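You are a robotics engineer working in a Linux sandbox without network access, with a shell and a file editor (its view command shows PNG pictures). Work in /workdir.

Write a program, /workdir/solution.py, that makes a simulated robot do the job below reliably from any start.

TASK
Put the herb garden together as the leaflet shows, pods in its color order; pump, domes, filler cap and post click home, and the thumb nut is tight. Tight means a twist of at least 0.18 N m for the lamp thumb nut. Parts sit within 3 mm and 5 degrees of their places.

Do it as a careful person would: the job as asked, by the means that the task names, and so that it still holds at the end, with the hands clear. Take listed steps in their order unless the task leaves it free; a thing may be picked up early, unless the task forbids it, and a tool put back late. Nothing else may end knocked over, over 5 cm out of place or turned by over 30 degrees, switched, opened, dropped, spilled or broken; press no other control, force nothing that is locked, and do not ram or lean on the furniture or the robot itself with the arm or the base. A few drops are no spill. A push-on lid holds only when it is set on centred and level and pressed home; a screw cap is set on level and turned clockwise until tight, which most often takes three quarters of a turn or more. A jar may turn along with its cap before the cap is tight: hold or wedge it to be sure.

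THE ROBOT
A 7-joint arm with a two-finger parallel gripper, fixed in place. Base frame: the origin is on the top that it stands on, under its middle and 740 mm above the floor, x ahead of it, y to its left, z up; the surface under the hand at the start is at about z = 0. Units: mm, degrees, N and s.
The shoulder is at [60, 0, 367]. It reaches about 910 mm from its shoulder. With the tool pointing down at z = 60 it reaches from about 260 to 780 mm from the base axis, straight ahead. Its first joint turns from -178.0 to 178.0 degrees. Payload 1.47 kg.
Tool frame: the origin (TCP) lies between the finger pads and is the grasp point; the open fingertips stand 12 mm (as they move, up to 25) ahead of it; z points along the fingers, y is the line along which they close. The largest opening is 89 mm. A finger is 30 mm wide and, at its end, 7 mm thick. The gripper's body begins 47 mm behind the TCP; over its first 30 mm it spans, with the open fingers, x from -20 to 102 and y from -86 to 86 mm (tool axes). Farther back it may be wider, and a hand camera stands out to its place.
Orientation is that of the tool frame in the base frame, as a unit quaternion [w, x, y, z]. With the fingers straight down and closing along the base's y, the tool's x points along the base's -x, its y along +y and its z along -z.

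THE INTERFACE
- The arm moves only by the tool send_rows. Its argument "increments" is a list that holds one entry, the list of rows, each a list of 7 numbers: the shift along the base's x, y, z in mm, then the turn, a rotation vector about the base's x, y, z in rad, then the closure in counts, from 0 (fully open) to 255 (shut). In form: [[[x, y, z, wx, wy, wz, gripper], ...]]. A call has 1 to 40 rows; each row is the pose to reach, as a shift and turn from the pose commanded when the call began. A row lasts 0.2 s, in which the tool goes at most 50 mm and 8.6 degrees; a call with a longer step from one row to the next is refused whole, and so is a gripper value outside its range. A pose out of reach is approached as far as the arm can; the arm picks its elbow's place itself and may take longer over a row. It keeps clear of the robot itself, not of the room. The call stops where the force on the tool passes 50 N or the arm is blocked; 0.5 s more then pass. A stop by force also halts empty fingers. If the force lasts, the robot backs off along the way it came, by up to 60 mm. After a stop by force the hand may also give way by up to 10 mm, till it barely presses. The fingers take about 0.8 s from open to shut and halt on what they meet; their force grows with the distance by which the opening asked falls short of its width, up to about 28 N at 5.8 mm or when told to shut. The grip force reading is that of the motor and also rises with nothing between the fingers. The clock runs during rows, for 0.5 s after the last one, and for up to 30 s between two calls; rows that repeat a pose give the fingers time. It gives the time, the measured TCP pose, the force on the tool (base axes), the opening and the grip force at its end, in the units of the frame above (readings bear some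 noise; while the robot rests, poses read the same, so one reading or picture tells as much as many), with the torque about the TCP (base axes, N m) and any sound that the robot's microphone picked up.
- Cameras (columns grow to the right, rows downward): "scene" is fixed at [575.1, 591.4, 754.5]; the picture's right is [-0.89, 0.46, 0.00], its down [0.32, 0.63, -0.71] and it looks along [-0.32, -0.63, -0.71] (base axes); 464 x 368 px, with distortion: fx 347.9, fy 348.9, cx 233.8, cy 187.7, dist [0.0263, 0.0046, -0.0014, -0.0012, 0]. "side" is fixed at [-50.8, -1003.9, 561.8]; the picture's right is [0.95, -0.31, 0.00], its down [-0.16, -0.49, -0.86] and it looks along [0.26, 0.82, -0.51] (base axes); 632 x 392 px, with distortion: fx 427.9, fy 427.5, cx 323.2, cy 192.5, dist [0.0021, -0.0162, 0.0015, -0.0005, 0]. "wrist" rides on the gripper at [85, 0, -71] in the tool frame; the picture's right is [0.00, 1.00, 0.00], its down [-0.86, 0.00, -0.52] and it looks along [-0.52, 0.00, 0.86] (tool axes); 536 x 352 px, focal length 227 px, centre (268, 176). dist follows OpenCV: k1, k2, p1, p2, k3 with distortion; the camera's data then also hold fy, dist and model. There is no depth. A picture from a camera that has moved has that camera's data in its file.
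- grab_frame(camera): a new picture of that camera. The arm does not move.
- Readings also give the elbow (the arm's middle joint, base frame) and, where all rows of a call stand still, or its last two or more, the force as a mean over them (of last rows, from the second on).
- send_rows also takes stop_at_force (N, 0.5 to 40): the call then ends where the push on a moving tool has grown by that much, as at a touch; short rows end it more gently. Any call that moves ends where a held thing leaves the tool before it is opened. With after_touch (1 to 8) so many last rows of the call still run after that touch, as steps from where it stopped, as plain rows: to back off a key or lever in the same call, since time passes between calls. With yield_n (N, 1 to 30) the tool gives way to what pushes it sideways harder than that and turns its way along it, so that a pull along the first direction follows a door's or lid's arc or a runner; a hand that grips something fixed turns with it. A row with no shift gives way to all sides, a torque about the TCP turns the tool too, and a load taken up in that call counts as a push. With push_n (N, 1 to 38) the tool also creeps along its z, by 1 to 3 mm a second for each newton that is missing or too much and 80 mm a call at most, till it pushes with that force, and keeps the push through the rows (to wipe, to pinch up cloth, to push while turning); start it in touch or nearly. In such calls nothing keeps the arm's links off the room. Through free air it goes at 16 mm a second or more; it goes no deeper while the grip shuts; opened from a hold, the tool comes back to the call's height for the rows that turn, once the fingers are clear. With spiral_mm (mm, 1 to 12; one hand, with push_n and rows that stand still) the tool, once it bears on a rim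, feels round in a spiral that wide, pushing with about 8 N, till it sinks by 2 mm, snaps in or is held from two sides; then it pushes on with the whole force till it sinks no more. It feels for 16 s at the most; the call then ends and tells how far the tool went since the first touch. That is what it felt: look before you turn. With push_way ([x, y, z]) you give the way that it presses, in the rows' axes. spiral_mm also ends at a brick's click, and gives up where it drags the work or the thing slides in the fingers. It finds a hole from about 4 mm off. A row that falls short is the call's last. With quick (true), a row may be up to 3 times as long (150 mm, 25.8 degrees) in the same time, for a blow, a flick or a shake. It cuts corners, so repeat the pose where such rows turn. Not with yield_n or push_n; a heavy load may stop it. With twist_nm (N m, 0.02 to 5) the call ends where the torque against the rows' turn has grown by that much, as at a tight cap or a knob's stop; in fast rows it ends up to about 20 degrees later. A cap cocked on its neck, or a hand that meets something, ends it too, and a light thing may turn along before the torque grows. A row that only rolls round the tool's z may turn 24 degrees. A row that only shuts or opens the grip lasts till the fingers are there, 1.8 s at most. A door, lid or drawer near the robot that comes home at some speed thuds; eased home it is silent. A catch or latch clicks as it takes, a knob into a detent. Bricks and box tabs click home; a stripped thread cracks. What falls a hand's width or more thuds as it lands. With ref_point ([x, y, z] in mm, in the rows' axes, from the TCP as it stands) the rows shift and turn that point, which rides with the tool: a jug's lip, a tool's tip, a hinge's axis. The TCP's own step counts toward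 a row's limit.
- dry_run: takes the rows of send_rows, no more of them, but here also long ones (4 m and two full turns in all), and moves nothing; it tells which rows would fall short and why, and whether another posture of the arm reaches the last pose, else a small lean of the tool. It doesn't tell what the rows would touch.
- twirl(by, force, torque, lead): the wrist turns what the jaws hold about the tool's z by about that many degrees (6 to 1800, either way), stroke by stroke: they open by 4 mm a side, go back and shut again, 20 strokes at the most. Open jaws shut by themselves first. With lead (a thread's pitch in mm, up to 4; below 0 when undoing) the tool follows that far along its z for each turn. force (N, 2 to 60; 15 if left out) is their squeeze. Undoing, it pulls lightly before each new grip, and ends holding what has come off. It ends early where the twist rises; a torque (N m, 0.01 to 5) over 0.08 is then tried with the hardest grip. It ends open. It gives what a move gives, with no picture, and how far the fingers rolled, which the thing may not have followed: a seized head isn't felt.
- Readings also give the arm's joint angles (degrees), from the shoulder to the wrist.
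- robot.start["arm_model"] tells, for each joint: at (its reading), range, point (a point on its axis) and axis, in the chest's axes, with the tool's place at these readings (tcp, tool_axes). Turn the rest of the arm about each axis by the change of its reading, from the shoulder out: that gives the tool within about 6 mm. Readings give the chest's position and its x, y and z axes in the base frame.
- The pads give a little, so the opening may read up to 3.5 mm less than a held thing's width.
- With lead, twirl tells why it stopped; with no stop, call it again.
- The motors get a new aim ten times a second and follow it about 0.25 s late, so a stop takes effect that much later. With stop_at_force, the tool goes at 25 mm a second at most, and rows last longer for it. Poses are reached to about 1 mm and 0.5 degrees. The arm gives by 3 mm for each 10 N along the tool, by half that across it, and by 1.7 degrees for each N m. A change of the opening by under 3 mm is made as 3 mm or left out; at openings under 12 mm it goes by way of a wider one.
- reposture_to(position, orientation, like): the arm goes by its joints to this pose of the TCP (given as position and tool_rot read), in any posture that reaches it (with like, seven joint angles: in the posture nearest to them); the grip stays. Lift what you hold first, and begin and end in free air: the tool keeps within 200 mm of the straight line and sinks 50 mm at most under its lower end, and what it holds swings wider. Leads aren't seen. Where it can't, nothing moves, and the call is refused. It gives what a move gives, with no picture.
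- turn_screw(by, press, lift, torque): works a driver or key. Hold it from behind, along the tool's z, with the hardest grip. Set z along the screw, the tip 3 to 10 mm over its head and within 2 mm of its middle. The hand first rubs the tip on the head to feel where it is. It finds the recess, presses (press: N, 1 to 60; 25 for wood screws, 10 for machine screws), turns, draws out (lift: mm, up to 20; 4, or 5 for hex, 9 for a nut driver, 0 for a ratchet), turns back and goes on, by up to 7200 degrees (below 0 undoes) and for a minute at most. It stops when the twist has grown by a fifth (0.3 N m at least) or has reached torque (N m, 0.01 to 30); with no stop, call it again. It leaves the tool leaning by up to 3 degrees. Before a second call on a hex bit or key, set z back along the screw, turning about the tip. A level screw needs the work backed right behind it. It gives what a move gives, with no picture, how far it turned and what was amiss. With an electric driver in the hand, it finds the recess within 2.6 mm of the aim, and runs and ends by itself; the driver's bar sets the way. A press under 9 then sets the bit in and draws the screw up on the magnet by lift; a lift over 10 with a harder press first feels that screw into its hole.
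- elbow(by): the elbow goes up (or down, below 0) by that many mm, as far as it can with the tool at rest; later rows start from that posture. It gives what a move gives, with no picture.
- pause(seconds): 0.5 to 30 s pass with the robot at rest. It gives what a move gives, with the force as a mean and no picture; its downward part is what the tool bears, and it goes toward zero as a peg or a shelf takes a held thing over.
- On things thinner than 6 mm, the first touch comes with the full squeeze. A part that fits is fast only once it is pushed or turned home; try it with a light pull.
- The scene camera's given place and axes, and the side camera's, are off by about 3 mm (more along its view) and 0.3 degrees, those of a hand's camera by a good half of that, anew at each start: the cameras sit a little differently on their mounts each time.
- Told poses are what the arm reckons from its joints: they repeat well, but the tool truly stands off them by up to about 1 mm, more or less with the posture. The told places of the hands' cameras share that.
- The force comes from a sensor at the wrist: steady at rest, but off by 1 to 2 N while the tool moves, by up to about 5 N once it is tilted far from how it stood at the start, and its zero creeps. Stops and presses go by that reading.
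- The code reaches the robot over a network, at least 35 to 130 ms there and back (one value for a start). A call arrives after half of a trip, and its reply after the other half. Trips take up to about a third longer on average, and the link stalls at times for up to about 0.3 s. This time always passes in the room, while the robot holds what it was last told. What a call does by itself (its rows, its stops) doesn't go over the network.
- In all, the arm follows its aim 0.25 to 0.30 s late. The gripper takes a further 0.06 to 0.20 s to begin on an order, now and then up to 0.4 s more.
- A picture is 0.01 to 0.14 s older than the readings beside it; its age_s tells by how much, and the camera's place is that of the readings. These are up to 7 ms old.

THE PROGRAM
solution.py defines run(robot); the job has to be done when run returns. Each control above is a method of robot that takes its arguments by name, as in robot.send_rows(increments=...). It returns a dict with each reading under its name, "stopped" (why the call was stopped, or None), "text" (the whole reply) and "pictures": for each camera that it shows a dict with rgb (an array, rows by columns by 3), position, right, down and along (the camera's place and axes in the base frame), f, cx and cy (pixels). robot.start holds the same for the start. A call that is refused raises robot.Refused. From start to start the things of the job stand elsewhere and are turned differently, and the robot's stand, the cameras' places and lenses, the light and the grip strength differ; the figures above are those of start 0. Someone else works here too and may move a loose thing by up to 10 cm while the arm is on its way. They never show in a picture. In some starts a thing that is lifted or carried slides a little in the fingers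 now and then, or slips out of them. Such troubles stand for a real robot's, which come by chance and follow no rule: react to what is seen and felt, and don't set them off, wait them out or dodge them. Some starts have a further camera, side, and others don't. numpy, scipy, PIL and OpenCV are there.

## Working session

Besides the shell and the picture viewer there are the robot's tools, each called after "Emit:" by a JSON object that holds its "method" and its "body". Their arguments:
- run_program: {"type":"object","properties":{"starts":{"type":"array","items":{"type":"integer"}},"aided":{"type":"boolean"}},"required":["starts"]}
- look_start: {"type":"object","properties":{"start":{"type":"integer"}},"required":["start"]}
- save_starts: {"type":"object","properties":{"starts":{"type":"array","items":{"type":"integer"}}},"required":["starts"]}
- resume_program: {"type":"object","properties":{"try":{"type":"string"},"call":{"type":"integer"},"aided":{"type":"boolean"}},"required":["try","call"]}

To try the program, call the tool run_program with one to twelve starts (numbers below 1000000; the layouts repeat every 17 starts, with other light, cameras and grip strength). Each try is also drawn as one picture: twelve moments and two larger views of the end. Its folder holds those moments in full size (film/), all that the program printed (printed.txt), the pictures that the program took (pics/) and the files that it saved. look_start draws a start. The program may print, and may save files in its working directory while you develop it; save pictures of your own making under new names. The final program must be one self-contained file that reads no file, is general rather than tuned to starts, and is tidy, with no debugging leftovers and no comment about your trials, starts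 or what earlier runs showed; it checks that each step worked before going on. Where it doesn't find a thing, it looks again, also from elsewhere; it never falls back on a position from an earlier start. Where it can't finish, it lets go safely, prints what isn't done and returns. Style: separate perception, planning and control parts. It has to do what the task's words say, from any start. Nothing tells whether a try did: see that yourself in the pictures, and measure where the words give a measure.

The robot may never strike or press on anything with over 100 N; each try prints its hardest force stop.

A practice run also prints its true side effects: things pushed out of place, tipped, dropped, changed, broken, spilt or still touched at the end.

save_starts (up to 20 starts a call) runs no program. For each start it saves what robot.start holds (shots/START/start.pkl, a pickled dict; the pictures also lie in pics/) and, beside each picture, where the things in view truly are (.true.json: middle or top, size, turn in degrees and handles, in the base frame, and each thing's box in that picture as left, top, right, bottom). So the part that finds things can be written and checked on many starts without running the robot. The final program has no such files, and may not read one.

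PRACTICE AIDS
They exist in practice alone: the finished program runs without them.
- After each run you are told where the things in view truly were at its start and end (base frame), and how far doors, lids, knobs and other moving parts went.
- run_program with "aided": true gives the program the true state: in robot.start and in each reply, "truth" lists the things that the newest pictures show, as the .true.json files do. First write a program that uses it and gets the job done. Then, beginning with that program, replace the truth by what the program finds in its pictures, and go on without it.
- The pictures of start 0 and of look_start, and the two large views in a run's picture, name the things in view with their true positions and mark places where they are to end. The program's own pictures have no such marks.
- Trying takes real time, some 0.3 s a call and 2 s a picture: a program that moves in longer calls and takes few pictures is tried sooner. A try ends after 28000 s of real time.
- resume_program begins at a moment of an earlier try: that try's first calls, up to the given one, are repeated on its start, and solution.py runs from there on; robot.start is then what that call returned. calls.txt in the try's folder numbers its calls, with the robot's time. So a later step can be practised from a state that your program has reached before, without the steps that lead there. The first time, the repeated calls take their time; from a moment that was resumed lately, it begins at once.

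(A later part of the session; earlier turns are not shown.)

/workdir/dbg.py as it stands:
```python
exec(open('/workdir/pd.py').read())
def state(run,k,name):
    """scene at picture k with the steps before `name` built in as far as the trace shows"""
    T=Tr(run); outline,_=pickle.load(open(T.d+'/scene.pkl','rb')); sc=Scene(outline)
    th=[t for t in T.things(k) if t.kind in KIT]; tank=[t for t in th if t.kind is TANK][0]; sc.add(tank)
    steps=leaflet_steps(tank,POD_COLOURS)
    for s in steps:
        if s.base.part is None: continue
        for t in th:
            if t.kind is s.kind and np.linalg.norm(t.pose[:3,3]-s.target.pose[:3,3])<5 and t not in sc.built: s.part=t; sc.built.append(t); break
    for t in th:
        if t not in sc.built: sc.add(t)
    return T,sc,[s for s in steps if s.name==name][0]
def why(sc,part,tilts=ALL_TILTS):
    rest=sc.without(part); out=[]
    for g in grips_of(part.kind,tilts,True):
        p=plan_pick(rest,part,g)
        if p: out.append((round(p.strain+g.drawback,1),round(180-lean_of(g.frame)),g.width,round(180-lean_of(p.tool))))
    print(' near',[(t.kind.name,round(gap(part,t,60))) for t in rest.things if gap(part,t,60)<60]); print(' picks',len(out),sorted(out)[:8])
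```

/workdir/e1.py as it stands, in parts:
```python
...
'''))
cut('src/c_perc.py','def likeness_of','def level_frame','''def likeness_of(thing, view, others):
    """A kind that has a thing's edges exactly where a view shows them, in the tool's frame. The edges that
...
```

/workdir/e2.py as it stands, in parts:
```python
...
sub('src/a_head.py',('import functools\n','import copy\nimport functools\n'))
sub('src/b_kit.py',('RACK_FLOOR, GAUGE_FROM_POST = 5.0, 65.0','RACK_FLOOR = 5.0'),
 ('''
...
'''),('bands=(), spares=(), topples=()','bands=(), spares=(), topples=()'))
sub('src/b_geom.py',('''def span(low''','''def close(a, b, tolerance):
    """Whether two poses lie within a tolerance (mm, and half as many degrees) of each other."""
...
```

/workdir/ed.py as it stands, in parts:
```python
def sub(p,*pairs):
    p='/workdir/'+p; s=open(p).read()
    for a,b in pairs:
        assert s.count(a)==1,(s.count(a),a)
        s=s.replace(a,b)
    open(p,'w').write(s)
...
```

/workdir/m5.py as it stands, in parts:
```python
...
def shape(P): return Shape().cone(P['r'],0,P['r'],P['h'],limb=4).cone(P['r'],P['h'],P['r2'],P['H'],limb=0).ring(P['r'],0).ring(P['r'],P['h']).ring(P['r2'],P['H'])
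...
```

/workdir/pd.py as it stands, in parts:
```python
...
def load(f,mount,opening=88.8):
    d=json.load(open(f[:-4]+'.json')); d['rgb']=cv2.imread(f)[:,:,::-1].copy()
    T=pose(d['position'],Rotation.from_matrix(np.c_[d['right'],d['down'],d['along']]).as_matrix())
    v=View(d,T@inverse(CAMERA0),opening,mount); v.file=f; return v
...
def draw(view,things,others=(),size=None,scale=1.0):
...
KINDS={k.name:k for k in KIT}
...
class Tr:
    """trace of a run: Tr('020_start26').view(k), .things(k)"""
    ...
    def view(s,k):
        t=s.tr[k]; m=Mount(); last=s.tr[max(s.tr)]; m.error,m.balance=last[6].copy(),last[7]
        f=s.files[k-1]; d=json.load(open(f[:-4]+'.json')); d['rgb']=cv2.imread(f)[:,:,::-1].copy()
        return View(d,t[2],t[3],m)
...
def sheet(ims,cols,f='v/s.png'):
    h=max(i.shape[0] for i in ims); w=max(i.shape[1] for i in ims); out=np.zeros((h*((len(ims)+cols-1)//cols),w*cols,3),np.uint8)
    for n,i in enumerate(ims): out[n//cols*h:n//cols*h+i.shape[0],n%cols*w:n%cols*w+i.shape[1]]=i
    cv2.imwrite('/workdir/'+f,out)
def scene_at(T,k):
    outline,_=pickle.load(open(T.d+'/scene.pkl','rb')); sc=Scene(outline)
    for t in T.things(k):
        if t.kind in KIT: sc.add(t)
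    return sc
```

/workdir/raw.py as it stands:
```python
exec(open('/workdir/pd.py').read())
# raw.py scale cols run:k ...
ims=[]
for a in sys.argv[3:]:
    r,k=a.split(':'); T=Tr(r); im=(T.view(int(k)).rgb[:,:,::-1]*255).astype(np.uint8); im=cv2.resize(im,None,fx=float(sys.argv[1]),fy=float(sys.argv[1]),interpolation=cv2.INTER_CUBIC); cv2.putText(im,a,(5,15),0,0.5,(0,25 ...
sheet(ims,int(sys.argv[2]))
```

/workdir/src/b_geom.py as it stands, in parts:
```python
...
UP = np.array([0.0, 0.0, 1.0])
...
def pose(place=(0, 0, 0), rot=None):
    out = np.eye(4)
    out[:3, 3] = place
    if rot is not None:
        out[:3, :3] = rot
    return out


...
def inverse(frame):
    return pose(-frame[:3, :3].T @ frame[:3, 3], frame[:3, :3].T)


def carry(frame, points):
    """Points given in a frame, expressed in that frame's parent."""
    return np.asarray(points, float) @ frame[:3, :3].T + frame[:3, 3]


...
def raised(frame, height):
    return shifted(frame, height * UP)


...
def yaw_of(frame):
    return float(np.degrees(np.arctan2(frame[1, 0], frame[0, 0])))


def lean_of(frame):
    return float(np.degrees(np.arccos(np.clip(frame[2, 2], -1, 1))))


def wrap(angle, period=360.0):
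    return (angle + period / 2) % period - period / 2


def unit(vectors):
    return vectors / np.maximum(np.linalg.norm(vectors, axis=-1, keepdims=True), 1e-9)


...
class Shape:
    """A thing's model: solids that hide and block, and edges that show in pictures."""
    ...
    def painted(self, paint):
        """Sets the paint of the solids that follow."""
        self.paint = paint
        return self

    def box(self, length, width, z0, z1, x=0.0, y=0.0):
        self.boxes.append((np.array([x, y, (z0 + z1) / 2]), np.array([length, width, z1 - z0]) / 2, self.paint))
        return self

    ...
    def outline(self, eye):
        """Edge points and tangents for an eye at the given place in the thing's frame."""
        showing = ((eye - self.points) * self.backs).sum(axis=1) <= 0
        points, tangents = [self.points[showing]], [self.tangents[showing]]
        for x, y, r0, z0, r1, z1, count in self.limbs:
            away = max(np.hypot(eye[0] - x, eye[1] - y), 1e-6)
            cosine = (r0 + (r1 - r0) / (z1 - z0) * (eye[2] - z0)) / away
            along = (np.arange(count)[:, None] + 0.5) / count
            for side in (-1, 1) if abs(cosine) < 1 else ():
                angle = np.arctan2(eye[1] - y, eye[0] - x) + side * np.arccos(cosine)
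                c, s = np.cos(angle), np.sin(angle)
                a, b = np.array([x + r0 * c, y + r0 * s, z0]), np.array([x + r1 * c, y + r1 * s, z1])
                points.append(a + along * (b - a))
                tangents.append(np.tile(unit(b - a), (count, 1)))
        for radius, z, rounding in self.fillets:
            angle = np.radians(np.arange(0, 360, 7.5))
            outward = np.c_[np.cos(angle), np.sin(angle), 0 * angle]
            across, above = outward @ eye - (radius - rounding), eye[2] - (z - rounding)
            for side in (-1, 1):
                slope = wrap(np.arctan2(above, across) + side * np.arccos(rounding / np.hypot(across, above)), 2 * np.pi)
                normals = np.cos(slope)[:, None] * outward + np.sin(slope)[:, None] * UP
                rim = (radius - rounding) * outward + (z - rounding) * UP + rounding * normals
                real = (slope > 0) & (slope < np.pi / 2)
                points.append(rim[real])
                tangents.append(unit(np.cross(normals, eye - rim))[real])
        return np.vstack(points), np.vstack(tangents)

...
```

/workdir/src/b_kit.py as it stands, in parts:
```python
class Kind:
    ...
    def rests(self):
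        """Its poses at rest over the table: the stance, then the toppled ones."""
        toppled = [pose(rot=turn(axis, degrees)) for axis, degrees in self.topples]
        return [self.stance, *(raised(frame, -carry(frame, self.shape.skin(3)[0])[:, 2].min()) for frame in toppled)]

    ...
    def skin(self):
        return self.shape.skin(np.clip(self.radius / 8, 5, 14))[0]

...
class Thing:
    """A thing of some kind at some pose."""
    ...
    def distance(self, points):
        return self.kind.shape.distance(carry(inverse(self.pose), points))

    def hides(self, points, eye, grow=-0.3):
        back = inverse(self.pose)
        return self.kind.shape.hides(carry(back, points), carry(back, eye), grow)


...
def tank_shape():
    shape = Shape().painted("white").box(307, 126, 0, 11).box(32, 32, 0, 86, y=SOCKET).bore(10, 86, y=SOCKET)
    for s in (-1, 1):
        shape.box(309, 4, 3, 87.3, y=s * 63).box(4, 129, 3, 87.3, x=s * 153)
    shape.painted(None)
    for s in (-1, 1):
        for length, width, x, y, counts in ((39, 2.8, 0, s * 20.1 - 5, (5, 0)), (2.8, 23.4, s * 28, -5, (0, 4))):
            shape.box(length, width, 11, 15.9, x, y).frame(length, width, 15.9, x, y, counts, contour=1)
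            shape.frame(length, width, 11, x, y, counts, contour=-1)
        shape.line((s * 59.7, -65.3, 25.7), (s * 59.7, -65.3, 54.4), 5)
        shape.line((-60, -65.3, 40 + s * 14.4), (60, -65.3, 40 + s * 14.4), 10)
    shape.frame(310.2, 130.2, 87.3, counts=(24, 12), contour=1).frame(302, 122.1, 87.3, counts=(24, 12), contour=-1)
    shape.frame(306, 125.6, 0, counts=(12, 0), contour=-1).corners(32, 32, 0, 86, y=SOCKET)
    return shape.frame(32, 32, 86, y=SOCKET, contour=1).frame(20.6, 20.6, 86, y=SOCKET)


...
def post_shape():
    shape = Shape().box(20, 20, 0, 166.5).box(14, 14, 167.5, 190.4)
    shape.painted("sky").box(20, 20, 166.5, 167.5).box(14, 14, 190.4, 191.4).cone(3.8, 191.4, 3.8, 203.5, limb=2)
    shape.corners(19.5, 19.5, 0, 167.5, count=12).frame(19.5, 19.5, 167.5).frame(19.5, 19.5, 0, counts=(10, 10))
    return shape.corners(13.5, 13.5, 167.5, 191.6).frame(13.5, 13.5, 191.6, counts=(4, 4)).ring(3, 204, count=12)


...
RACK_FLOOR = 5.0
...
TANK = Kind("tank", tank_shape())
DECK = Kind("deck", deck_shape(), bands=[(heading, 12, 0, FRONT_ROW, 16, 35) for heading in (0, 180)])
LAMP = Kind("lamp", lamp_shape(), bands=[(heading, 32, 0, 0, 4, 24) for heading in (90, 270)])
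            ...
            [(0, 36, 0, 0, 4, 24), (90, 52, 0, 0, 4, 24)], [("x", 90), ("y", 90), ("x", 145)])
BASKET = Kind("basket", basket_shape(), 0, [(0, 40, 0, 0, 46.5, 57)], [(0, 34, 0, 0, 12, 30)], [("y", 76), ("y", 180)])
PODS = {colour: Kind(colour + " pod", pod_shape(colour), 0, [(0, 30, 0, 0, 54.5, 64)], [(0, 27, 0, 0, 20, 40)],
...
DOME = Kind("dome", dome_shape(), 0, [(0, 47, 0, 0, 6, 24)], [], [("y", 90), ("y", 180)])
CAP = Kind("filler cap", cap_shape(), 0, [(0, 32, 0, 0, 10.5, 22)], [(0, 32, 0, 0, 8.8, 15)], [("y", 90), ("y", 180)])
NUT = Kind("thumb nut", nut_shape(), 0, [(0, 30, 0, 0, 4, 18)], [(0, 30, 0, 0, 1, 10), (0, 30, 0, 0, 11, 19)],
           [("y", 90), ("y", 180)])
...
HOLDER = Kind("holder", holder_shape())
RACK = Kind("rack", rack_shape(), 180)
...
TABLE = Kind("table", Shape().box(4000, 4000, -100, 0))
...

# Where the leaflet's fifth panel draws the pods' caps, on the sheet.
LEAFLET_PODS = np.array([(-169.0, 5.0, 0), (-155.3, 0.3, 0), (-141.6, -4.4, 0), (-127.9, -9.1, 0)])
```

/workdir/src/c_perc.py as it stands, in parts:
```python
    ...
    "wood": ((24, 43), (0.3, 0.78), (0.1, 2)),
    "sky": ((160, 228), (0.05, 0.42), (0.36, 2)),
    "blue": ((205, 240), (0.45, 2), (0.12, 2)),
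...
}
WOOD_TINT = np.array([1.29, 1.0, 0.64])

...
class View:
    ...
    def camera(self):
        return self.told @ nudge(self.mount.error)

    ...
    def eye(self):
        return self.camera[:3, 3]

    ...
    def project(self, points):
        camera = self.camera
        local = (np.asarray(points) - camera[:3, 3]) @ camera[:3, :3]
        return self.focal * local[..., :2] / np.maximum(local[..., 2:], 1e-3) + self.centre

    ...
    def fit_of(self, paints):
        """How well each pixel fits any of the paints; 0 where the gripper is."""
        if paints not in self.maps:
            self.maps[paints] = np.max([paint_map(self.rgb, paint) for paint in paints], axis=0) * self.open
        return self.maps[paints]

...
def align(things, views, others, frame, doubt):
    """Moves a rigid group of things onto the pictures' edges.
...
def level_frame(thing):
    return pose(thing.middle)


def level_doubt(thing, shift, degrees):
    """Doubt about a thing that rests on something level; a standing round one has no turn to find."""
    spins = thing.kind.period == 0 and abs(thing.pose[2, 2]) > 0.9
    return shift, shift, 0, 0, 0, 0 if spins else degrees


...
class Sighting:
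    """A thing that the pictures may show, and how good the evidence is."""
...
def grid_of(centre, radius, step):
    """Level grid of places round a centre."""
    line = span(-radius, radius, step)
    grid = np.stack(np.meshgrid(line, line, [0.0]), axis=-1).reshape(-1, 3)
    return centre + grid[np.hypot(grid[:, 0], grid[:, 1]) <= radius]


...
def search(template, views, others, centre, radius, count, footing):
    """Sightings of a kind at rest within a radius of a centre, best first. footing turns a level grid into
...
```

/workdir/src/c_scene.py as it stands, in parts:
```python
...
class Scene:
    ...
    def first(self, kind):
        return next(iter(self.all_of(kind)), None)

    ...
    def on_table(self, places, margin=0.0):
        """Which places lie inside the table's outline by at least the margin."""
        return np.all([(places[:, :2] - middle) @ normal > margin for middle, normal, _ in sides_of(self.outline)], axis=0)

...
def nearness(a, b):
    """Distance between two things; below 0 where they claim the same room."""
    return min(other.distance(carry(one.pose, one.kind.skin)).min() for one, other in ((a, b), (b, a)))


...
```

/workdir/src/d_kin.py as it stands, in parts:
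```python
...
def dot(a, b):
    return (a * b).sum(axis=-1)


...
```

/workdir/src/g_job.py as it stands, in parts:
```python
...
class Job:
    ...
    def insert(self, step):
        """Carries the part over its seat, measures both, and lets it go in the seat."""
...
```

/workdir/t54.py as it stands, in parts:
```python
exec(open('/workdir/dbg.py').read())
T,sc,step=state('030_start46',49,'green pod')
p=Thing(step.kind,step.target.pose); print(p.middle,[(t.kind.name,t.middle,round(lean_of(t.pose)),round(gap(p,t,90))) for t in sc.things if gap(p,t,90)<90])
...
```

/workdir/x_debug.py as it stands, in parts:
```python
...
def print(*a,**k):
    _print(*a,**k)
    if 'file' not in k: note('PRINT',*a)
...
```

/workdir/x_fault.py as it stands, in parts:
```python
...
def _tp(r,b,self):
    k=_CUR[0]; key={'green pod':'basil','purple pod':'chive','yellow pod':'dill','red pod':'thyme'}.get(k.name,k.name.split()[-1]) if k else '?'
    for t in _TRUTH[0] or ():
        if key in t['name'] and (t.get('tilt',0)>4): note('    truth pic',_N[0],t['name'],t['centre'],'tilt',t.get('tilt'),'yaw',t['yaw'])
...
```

View /workdir/v/s.png

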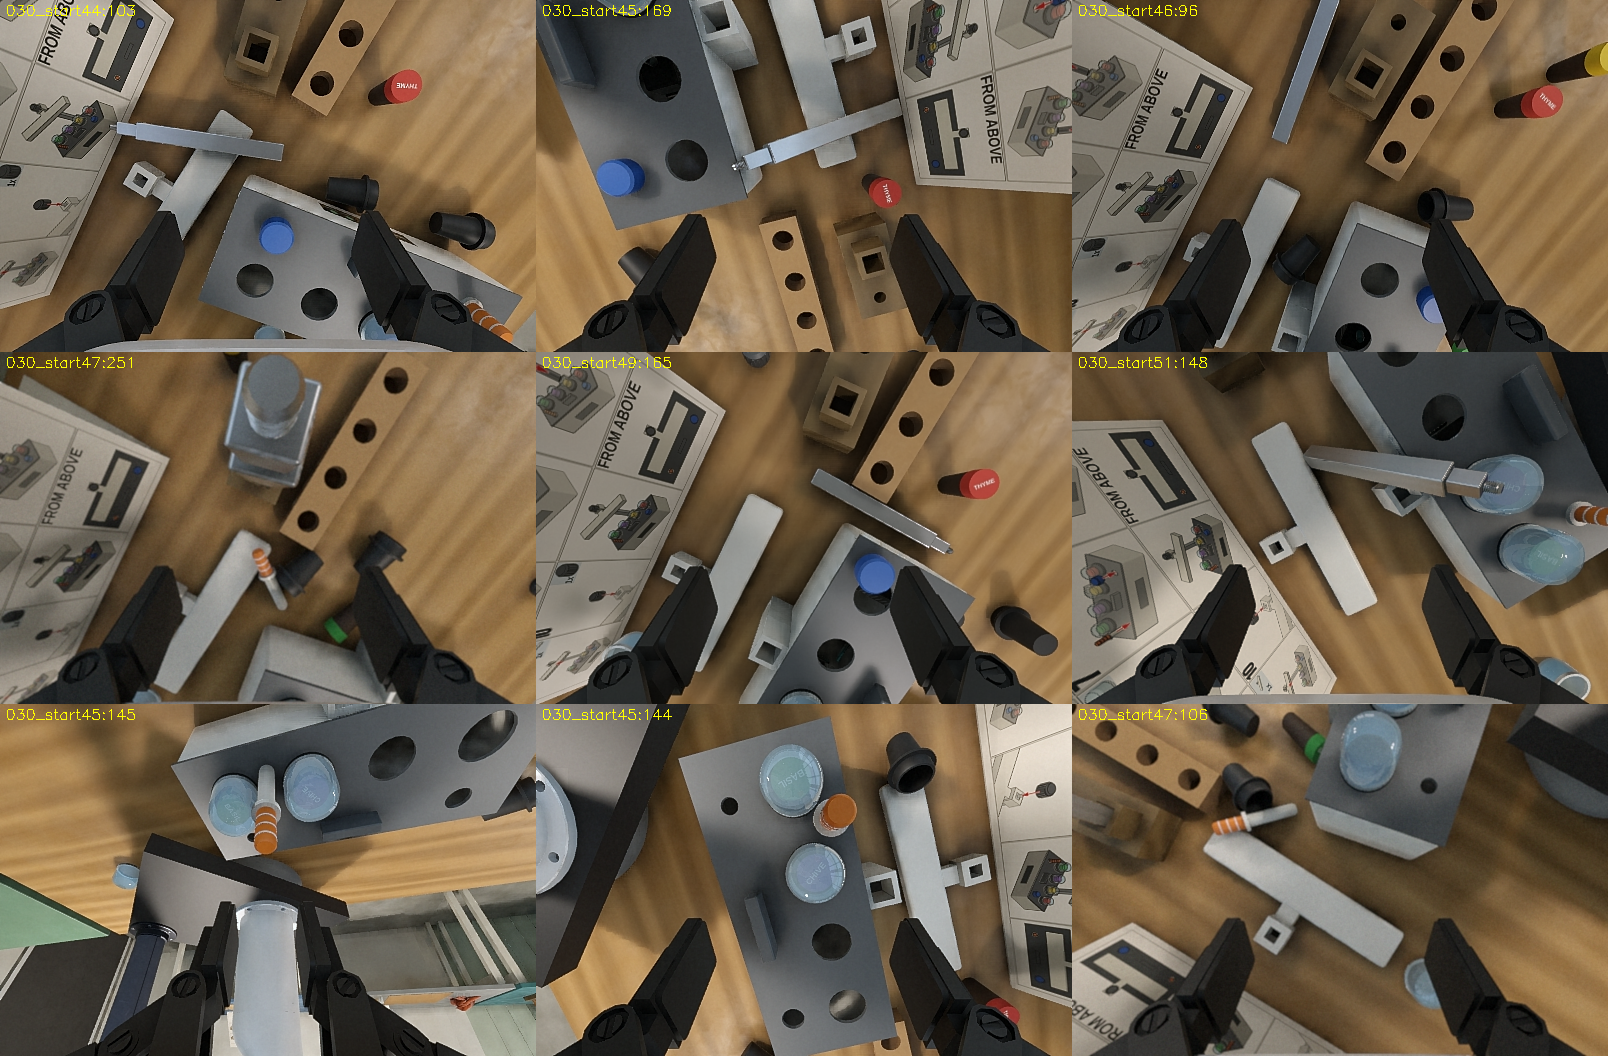

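```bash
cd /workdir && cp -r src old/src_030 && sed -n 1,21p src/a_head.py && sed -n 1,59p src/b_geom.py
cat > src/c_seek.py <<'E'


# ---- Finding a part however it has fallen -----------------------------------

@functools.lru_cache(maxsize=None)
def fine_skin(kind):
    """Points close together on a kind, and the paint of each; the mouths of holes have none."""
    points, paints = kind.shape.skin(3.0)
    for x, y, radius, _ in kind.shape.bores:
        paints[np.hypot(points[:, 0] - x, points[:, 1] - y) < radius + 2] = None
    return points, paints


class Clues:
    """Where one view shows some paints that the known things don't account for."""

    def __init__(self, view, scene, paints):
        self.view, self.eye, size = view, view.eye, view.open.shape
        pixels = np.indices(size)[::-1].reshape(2, -1).T
        rays = np.c_[(pixels - view.centre) / view.focal, np.ones(len(pixels))] @ view.camera[:3, :3].T
        over_table = scene.on_table(self.eye + rays * self.eye[2] / np.maximum(-rays[:, 2:], 1e-3)).reshape(size)
        known = np.where(over_table, view.fit_of(("lit wood",)), 1.0)
        self.depth = np.full(size, 1e4, np.float32)
        for thing in scene.blinds:
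            points, coats = fine_skin(thing.kind)
            for coat in set(coats):
                spots, layer = carry(thing.pose, points[coats == coat]), np.full(size, 1e4, np.float32)
                np.minimum.at(layer, view.index(spots), np.linalg.norm(spots - self.eye, axis=1).astype(np.float32))
                layer = cv2.erode(layer, np.ones((5, 5), np.uint8))
                nearer = layer < self.depth
                self.depth[nearer] = layer[nearer]
                known[nearer] = view.fit_of((IN_SHADE.get(coat, coat),))[nearer] if coat else 1.0
        each = np.array([view.fit_of((paint,)) * (1 - 0.7 * known) for paint in paints], np.float32)
        self.any = cv2.GaussianBlur(each.max(axis=0), (0, 0), 0.8)
        self.each = np.array([np.maximum(cv2.GaussianBlur(one, (0, 0), 0.8), 0.5 * self.any) for one in each])

    def sight(self, points):
        """The pixels that show the points, and which of the points nothing known hides."""
        index = self.view.index(points)
        return index, self.view.open[index] & (np.linalg.norm(points - self.eye, axis=-1) < self.depth[index] + 8)

    def around(self, corners):
        """How much of the paints shows just outside of the outlines of some sets of corners."""
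        pixels, angles = self.view.project(corners), np.radians(np.arange(0, 360, 30))
        outermost = (pixels @ np.array([np.cos(angles), np.sin(angles)])).argmax(axis=1)
        starts = np.take_along_axis(pixels, outermost[..., None], axis=1)
        sides = np.roll(starts, -1, axis=1) - starts
        ring = (starts + 2.5 * unit(sides[..., ::-1] * (1, -1)))[:, :, None] + sides[:, :, None] * [[0.17], [0.5], [0.83]]
        ring = np.clip(ring + 0.5, 0, self.view.size - 1).astype(int)
        lengths = np.linalg.norm(sides, axis=2) + 1e-6
        return (self.any[ring[..., 1], ring[..., 0]].mean(axis=2) * lengths).sum(axis=1) / lengths.sum(axis=1)


class Seeker:
    """Seeks a kind at any pose, by laying its paints on the clues of some views."""

    def __init__(self, scene, kind, views):
        self.scene, self.kind, self.rng = scene, kind, np.random.default_rng(len(views))
        points, coats = fine_skin(kind)
        paints = sorted(set(coats) - {None})
        counts = np.array([np.sum(coats == paint) for paint in paints]) ** 0.5
        chosen = [self.rng.choice(np.flatnonzero(coats == paint), int(90 * count / counts.sum()))
                  for paint, count in zip(paints, counts)]
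        self.coats = np.concatenate([np.full(len(some), number) for number, some in enumerate(chosen)])
        spots = points[np.concatenate(chosen)]
        self.normals = unit(np.transpose([kind.shape.distance(spots + step) - kind.shape.distance(spots - step)
                                          for step in np.eye(3)]))
        self.spots = spots - kind.middle - 0.7 * self.normals
        outermost = {int((points @ way).argmax()) for way in self.rng.normal(size=(150, 3))}
        self.corners = points[sorted(outermost)] - kind.middle
        self.clues = [Clues(view, scene, paints) for view in views]

    def hot_spots(self, centre, radius):
        """Places within a radius of a centre at which the views agree on the paints, and how well they do."""
        step = float(np.clip(radius / 70, 4, 8))
        places = grid_of(np.multiply(centre, (1, 1, 0)), radius, step)
        places, found = places[self.scene.on_table(places)], []
        for height in np.arange(6, 200, 1.5 * step):
            points, fitting, shown = places + height * UP, 0.0, 0.4
            for clues in self.clues:
                index, free = clues.sight(points)
                fitting, shown = fitting + free * clues.any[index], shown + free
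            found.append(np.c_[points, fitting / shown - height / 4000][fitting > 0.2 * shown])
        found = np.vstack(found)
        return found[:, :3], found[:, 3]

    def rate(self, turns, middles, clues):
        """How well the part fits the clues at each of some poses."""
        spots, corners = (middles[:, None] + points @ turns.transpose(0, 2, 1) for points in (self.spots, self.corners))
        normals, total, weight = self.normals @ turns.transpose(0, 2, 1), 0.0, 0.3
        for clue in clues:
            index, free = clue.sight(spots)
            facing = np.clip(dot(normals, unit(clue.eye - middles)[:, None]) + 0.2, 0, 0.7)
            shares = facing * free / facing.sum(axis=1, keepdims=True)
            seen = shares.sum(axis=1)
            total = total + (shares * clue.each[(self.coats, *index)]).sum(axis=1) - 0.6 * seen * clue.around(corners)
            weight = weight + seen
        return total / weight + np.minimum(corners[:, :, 2].min(axis=1) + 1, 0) / 25

    def climb(self, places, clues):
        """Poses near some places at which the part fits the clues better than nearby; best first."""
        rng, kind, tries, climbers = self.rng, self.kind, 3000, 40
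        resting = np.array([rest[:3, :3] for rest in kind.rests])[rng.integers(len(kind.rests), size=tries)]
        leans = rng.normal(size=(tries, 3)) * rng.choice((0, 0.25, 2.0), (tries, 1))
        yaws = rng.uniform(0, 2 * np.pi, (tries, 1)) * UP
        turns = (Rotation.from_rotvec(yaws) * Rotation.from_rotvec(leans)).as_matrix() @ resting
        handles = rng.choice(self.spots, tries) * rng.uniform(0, 1, (tries, 1))
        middles = rng.choice(places, tries) - (turns @ handles[..., None])[..., 0]
        best = np.argsort(-self.rate(turns, middles, clues))[:climbers]
        turns, middles = turns[best], middles[best]
        for size in np.geomspace(max(6, kind.radius / 5), 0.7, 26):
            steps = size * rng.normal(size=(climbers, 9, 6)) * (rng.random((climbers, 9, 6)) < 0.5)
            steps[:, 0] = 0
            spins = Rotation.from_rotvec(steps[..., 3:].reshape(-1, 3) * 1.6 / kind.radius).as_matrix()
            turns = (turns[:, None] @ spins.reshape(climbers, 9, 3, 3)).reshape(-1, 3, 3)
            middles = (middles[:, None] + steps[..., :3]).reshape(-1, 3)
            ratings = self.rate(turns, middles, clues)
            best = 9 * np.arange(climbers) + ratings.reshape(climbers, 9).argmax(axis=1)
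            turns, middles = turns[best], middles[best]
        return [pose(middles[n], turns[n]) @ pose(-kind.middle) for n in np.argsort(-ratings[best])]

    def polish(self, frame, clues):
        """The sighting that comes of laying a rough pose on the edges, freely or else level at a rest."""
        kind, views, others = self.kind, [clue.view for clue in clues], self.scene.blinds
        part, spin = Thing(kind, frame), 6 * (kind.period > 0)
        for doubt in (3.0, 1.5):
            lean = min(np.degrees(1.3 * doubt / kind.radius), 2 * doubt)
            fit = align([part], views, others, part.pose @ pose(kind.middle), (doubt, doubt, doubt, lean, lean, spin or 0))
        level = at_rest(part, self.scene)
        if level:
            level_fit = align([level], views, others, level_frame(level), level_doubt(level, 2, 3))
            if level_fit.support > fit.support - 0.05:
                part, fit = level, level_fit
        room = min(nearness(part, thing) for thing in [self.scene.top, *others] if not far_apart(part, thing))
        match = self.rate(part.pose[None, :3, :3], part.middle[None], clues)[0]
        return Sighting(part, match - np.clip(abs(room) - 3, 0, 12) / 30, fit)

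    def sightings(self, centre, radius, count):
        """The best sighting at each of up to so many likely places within a radius of a centre; best first."""
        places, heats = self.hot_spots(centre, radius)
        found = []
        while len(found) < count and len(places):
            hottest = places[heats.argmax()]
            near = np.linalg.norm(places - hottest, axis=1) < self.kind.radius + 15
            clues = sorted((clue for clue in self.clues if clue.sight(hottest)[1]),
                           key=lambda clue: np.linalg.norm(clue.eye - hottest))[:4]
            frames = []
            for frame in self.climb(places[near & (heats > 0.7 * heats.max())], clues):
                if len(frames) < 8 and not any(alike(self.kind, frame, other) for other in frames):
                    frames.append(frame)
            found.append(max((self.polish(frame, clues) for frame in frames), key=lambda sighting: sighting.score))
            places, heats = places[~near], heats[~near]
        return sorted(found, key=lambda sighting: -sighting.score)


def far_apart(a, b):
    return np.linalg.norm(a.middle - b.middle) > a.kind.radius + b.kind.radius + 20


def alike(kind, a, b):
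    """Whether two poses of a kind are much the same."""
    middle = pose(kind.middle)
    error = inverse(a @ middle) @ b @ middle
    twist = wrap(yaw_of(error), kind.period) if kind.period else 0
    return np.linalg.norm(error[:3, 3]) < 3 and lean_of(error) < np.degrees(5 / kind.radius) and abs(twist) < 12


def at_rest(part, scene):
    """The part set level on what is under it, if it lies nearly as it would rest there; else None."""
    rest = part.kind.rests[part.rest]
    ups = [(rest @ spin)[2, :3] for spin in part.kind.spins]
    if part.kind.period == 0:
        ups = [np.r_[np.hypot(*rest[2, :2]) * unit(part.pose[2, :2]), rest[2, 2]]]
    tip = np.cross(part.pose[:3, :3] @ max(ups, key=lambda up: up @ part.pose[2, :3]), UP)
    if np.linalg.norm(tip) > min(0.2, 7 / part.kind.radius):
        return None
    centre = level_frame(part)
    level = Thing(part.kind, centre @ pose(rot=cv2.Rodrigues(tip)[0]) @ inverse(centre) @ part.pose)
    lowest = carry(level.pose, fine_skin(part.kind)[0])[:, 2].min()
    floors = [thing.pose[2, 3] + height for thing in scene.things if not far_apart(part, thing)
              for height in FLOORS.get(thing.kind, ())]
    drop = min((lowest - floor for floor in floors), key=abs)
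    return Thing(part.kind, raised(level.pose, -drop)) if abs(drop) < 5 else None
E
python3 - <<'E'
import sys; sys.path.insert(0,'/workdir')
from ed import *
sub('src/c_perc.py',('''    "sky": (''','''    "lit wood": ((24, 43), (0.3, 0.72), (0.2, 2)),
    "shade": (None, (-1, 0.24), (0.27, 2)),
    "sky": ('''),('''WOOD_TINT =''','''IN_SHADE = {"white": "shade"}       # what a paint may look like where little light falls
WOOD_TINT ='''))
sub('src/b_kit.py',('''# Where the leaflet's fifth''','''# The heights of the flat tops on which a part may rest.
FLOORS = {TABLE: (0.0,), TANK: (11.0, 87.3), DECK: (13.0,), LAMP: (16.0,), RACK: (RACK_FLOOR, 30.0), HOLDER: (38.0,)}

# Where the leaflet's fifth'''),
('''    shape = Shape().box(20, 20, 0, 166.5).box(14, 14, 167.5, 190.4)
''','''    shape = Shape().painted("metal").box(20, 20, 0, 166.5).box(14, 14, 167.5, 190.4)
'''),
('''    shape.painted(None)
    for s in (-1, 1):
        for length''','''    shape.painted(None).box(124, 1, 23, 57, y=-65)
    for s in (-1, 1):
        for length'''),
('[("y", 76), ("y", 180)]','[("y", 79), ("y", 180)]'),('[(0, 32, 0, 0, 8.8, 15)], [("y", 90), ("y", 180)]','[(0, 32, 0, 0, 8.8, 15)],\n           [("y", 90), ("y", 57.4), ("y", 180)]'))
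sub('src/b_geom.py',('''                slope = wrap(np.arctan2(above, across) + side * np.arccos(rounding / np.hypot(across, above)), 2 * np.pi)
''','''                spread = np.arccos(rounding / np.maximum(np.hypot(across, above), rounding))
                slope = wrap(np.arctan2(above, across) + side * spread, 2 * np.pi)
'''))
E
cat > drops.py <<'E'
"""lists the recorded drops: (run, kind name, first picture after it, lost_at)"""
import re,glob,pickle,sys
out=[]
for f in sorted(g for p in sys.argv[1:] for g in glob.glob(f'runs/{p}_*/log.txt')):
    L=open(f).read().split('\n')
    for i,l in enumerate(L):
        m=re.search(r'FAULT (.*?) \[',l)
        if not m: continue
        for j in range(i,min(i+4,len(L))):
            n=re.search(r'look_for (.*?) \[(.*)\]',L[j])
            if n:
                k=next(int(x[1]) for x in (re.search(r'(?:garden|cand|sight) pic (\d+)',y) for y in L[j:]) if x)
                out.append((f.split('/')[1],m[1],k,[float(v) for v in n[2].split()])); break
pickle.dump(out,open('drops.pkl','wb')); print(len(out))
E
python3 drops.py 030
cat > s1.py <<'E'
exec(open('/workdir/pd.py').read())
KEY={'green pod':'basil','purple pod':'chive','yellow pod':'dill','red pod':'thyme'}
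D=pickle.load(open('drops.pkl','rb')); ims=[]; tag=sys.argv[1]
for n,(run,name,k,at) in enumerate(D):
    if not any(a==str(n) or (not a.isdigit() and a in name) for a in sys.argv[2:]): continue
    T=Tr(run); sc=scene_at(T,k); kind=KINDS[name]; views=[T.view(k-1),T.view(k)]; t0=time.time()
    S=Seeker(sc,kind,views).sightings(at,270,3); txt=''
    tr=[t for j in (k-1,k) for t in T.tr[j][8] or () if KEY.get(name,name.split()[-1]) in t['name']]
    for s in S[:2]:
        txt+=' | m%.2f s%.2f %s l%d'%(s.match,s.fit.support,np.round(s.thing.middle).astype(int).tolist(),lean_of(s.thing.pose))
        if s is S[0] and tr:
            t=min(tr,key=lambda t:np.linalg.norm(t['centre']-s.thing.middle)); txt+=' (d%.0f l%d)'%(np.linalg.norm(t['centre']-s.thing.middle),t['tilt'])
    print(n,run[-2:],name[:6],'%ds'%(time.time()-t0),txt,flush=True)
    for v in views if S else ():
        im=draw(v,[S[0].thing],sc.blinds,size=190); cv2.putText(im,str(n),(2,12),0,0.45,(0,255,255)); ims.append(im)
sheet(ims,8,f'v/{tag}.png')
E
(timeout 550 python3 s1.py a post gauge > a.log 2>&1 &  timeout 550 python3 s1.py b cap pump nut lamp > b.log 2>&1; wait); cat a.log b.log
```

```text
"""Assembles the herb garden kit as its leaflet shows.

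Parts of this file:
  1. geometry    poses and the shapes of the kit's parts
  2. perception  finding and measuring parts in the hand camera's pictures
  3. planning    arm kinematics, collision checks, choice of grasps and views
  4. control     moves, grips and guarded pushes
  5. job         the leaflet's steps, each with its check

Units are mm and N; angles are in degrees unless a name says otherwise.
A pose is a 4 x 4 matrix in the robot's base frame.
"""
import copy
import functools
import heapq
import itertools

import cv2
import numpy as np
from scipy.spatial.transform import Rotation


# =============================================================================
# 1. Geometry
# =============================================================================

UP = np.array([0.0, 0.0, 1.0])


def turn(axis, degrees):
    """Rotation matrix about one of the axes 'x', 'y', 'z'."""
    c, s = np.cos(np.radians(degrees)), np.sin(np.radians(degrees))
    i, j = {"x": (1, 2), "y": (2, 0), "z": (0, 1)}[axis]
    rot = np.eye(3)
    rot[i, i], rot[i, j], rot[j, i], rot[j, j] = c, -s, s, c
    return rot


def pose(place=(0, 0, 0), rot=None):
    out = np.eye(4)
    out[:3, 3] = place
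    if rot is not None:
        out[:3, :3] = rot
    return out


def upright(x, y, z=0.0, yaw=0.0):
    return pose((x, y, z), turn("z", yaw))


def inverse(frame):
    return pose(-frame[:3, :3].T @ frame[:3, 3], frame[:3, :3].T)


def carry(frame, points):
    """Points given in a frame, expressed in that frame's parent."""
    return np.asarray(points, float) @ frame[:3, :3].T + frame[:3, 3]


def shifted(frame, by):
    return pose(frame[:3, 3] + by, frame[:3, :3])


def raised(frame, height):
    return shifted(frame, height * UP)


def nudge(twist):
    """Small motion from three shifts (mm) and a rotation vector (degrees)."""
    return pose(twist[:3], cv2.Rodrigues(np.radians(np.asarray(twist[3:6], float)))[0])


def rotvec(rot):
    return Rotation.from_matrix(rot).as_rotvec()


def yaw_of(frame):
    return float(np.degrees(np.arctan2(frame[1, 0], frame[0, 0])))


60
7 44 gauge 7s  | m0.41 s0.62 [148, -427, 52] l0 (d4 l0) | m0.14 s0.23 [41, -301, 114] l97
9 44 post 8s  | m0.45 s0.67 [417, -342, 23] l94 | m0.37 s0.25 [436, -337, 70] l134
18 45 gauge 8s  | m0.49 s0.33 [298, 136, 144] l6 (d6 l0) | m0.39 s0.31 [304, 132, 145] l12
20 45 post 8s  | m0.18 s0.51 [477, 56, 176] l172 | m0.52 s0.13 [426, -16, 56] l69
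25 46 gauge 6s  | m0.49 s0.26 [545, -414, 31] l121 (d255 l101) | m0.49 s0.23 [527, -437, 65] l137
27 46 post 6s  | m0.50 s0.36 [462, -455, 17] l97 | m0.59 s0.24 [448, -442, 78] l135
35 47 gauge 7s  | m0.57 s0.49 [308, -298, 43] l106 (d42 l75) | m0.59 s0.34 [308, -297, 45] l92
37 47 post 9s  | m0.31 s0.19 [196, -322, 107] l159 | m0.26 s0.15 [229, -328, 107] l141
46 49 gauge 5s  | m0.52 s0.35 [131, -236, 33] l121 | m0.50 s0.32 [140, -228, 48] l12
48 49 post 8s  | m0.50 s0.72 [287, -387, 12] l90 | m0.58 s0.39 [292, -385, 37] l101
57 51 gauge 5s  | m0.33 s0.47 [569, -298, 130] l34 (d205 l1) | m0.43 s0.24 [545, -294, 60] l22
59 51 post 9s  | m0.60 s0.12 [351, -144, 86] l144 | m0.41 s0.26 [296, -86, 191] l7
0 44 pump 6s  | m0.68 s0.94 [103, -470, 29] l119 (d9 l0) | m0.63 s0.96 [96, -473, 33] l115
8 44 filler 6s  | m0.79 s0.71 [242, -433, 12] l179 | m0.77 s0.33 [242, -431, 17] l110
10 44 lamp 5s  | m0.74 s0.83 [446, -232, 12] l0 (d1 l0) | m0.66 s0.80 [443, -232, 19] l5
11 44 thumb  6s  | m0.54 s0.29 [83, -404, 21] l122 | m0.24 s0.23 [64, -419, 35] l130
12 45 pump 5s  | m0.61 s0.96 [414, -309, 21] l174 (d4 l0) | m0.62 s0.92 [413, -310, 25] l162
19 45 filler 7s  | m0.81 s0.56 [469, -60, 17] l168 | m0.74 s0.59 [469, -60, 17] l179
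21 46 pump 6s  | m0.59 s0.75 [257, -266, 34] l138 (d3 l0) | m0.52 s0.79 [257, -265, 30] l137
26 46 filler 7s  | m0.78 s0.67 [239, -605, 16] l89 | m0.76 s0.68 [239, -605, 16] l89
28 46 lamp 6s  | m0.71 s0.94 [461, -166, 16] l4 (d4 l0) | m0.12 s0.92 [463, -166, 10] l6
29 46 thumb  5s  | m0.72 s0.66 [152, -589, 15] l89 | m0.28 s0.81 [217, -394, 20] l64
30 47 pump 5s  | m0.72 s0.95 [146, -467, 23] l132 (d4 l0) | m0.70 s0.87 [145, -467, 23] l129
36 47 filler 6s  | m0.79 s0.59 [1, -424, 18] l116 | m0.80 s0.50 [1, -427, 19] l144
38 48 pump 5s  | m0.69 s0.88 [118, -374, 20] l173 (d1 l0) | m0.59 s0.95 [116, -375, 24] l160
39 49 pump 5s  | m0.53 s0.75 [261, -317, 42] l135 (d16 l144) | m0.53 s0.62 [262, -326, 45] l124
47 49 filler 5s  | m0.67 s0.36 [302, -330, 109] l43 | m0.52 s0.36 [303, -332, 108] l57
49 50 pump 3s  | m0.70 s0.89 [260, -315, 20] l162 (d1 l0) | m0.55 s0.86 [259, -314, 26] l159
50 51 pump 3s  | m0.58 s0.94 [76, 414, 19] l145 (d4 l0) | m0.68 s0.82 [75, 411, 28] l119
58 51 filler 2s  | m0.71 s0.72 [447, -600, 12] l179 | m0.50 s0.41 [435, -597, 27] l115
```

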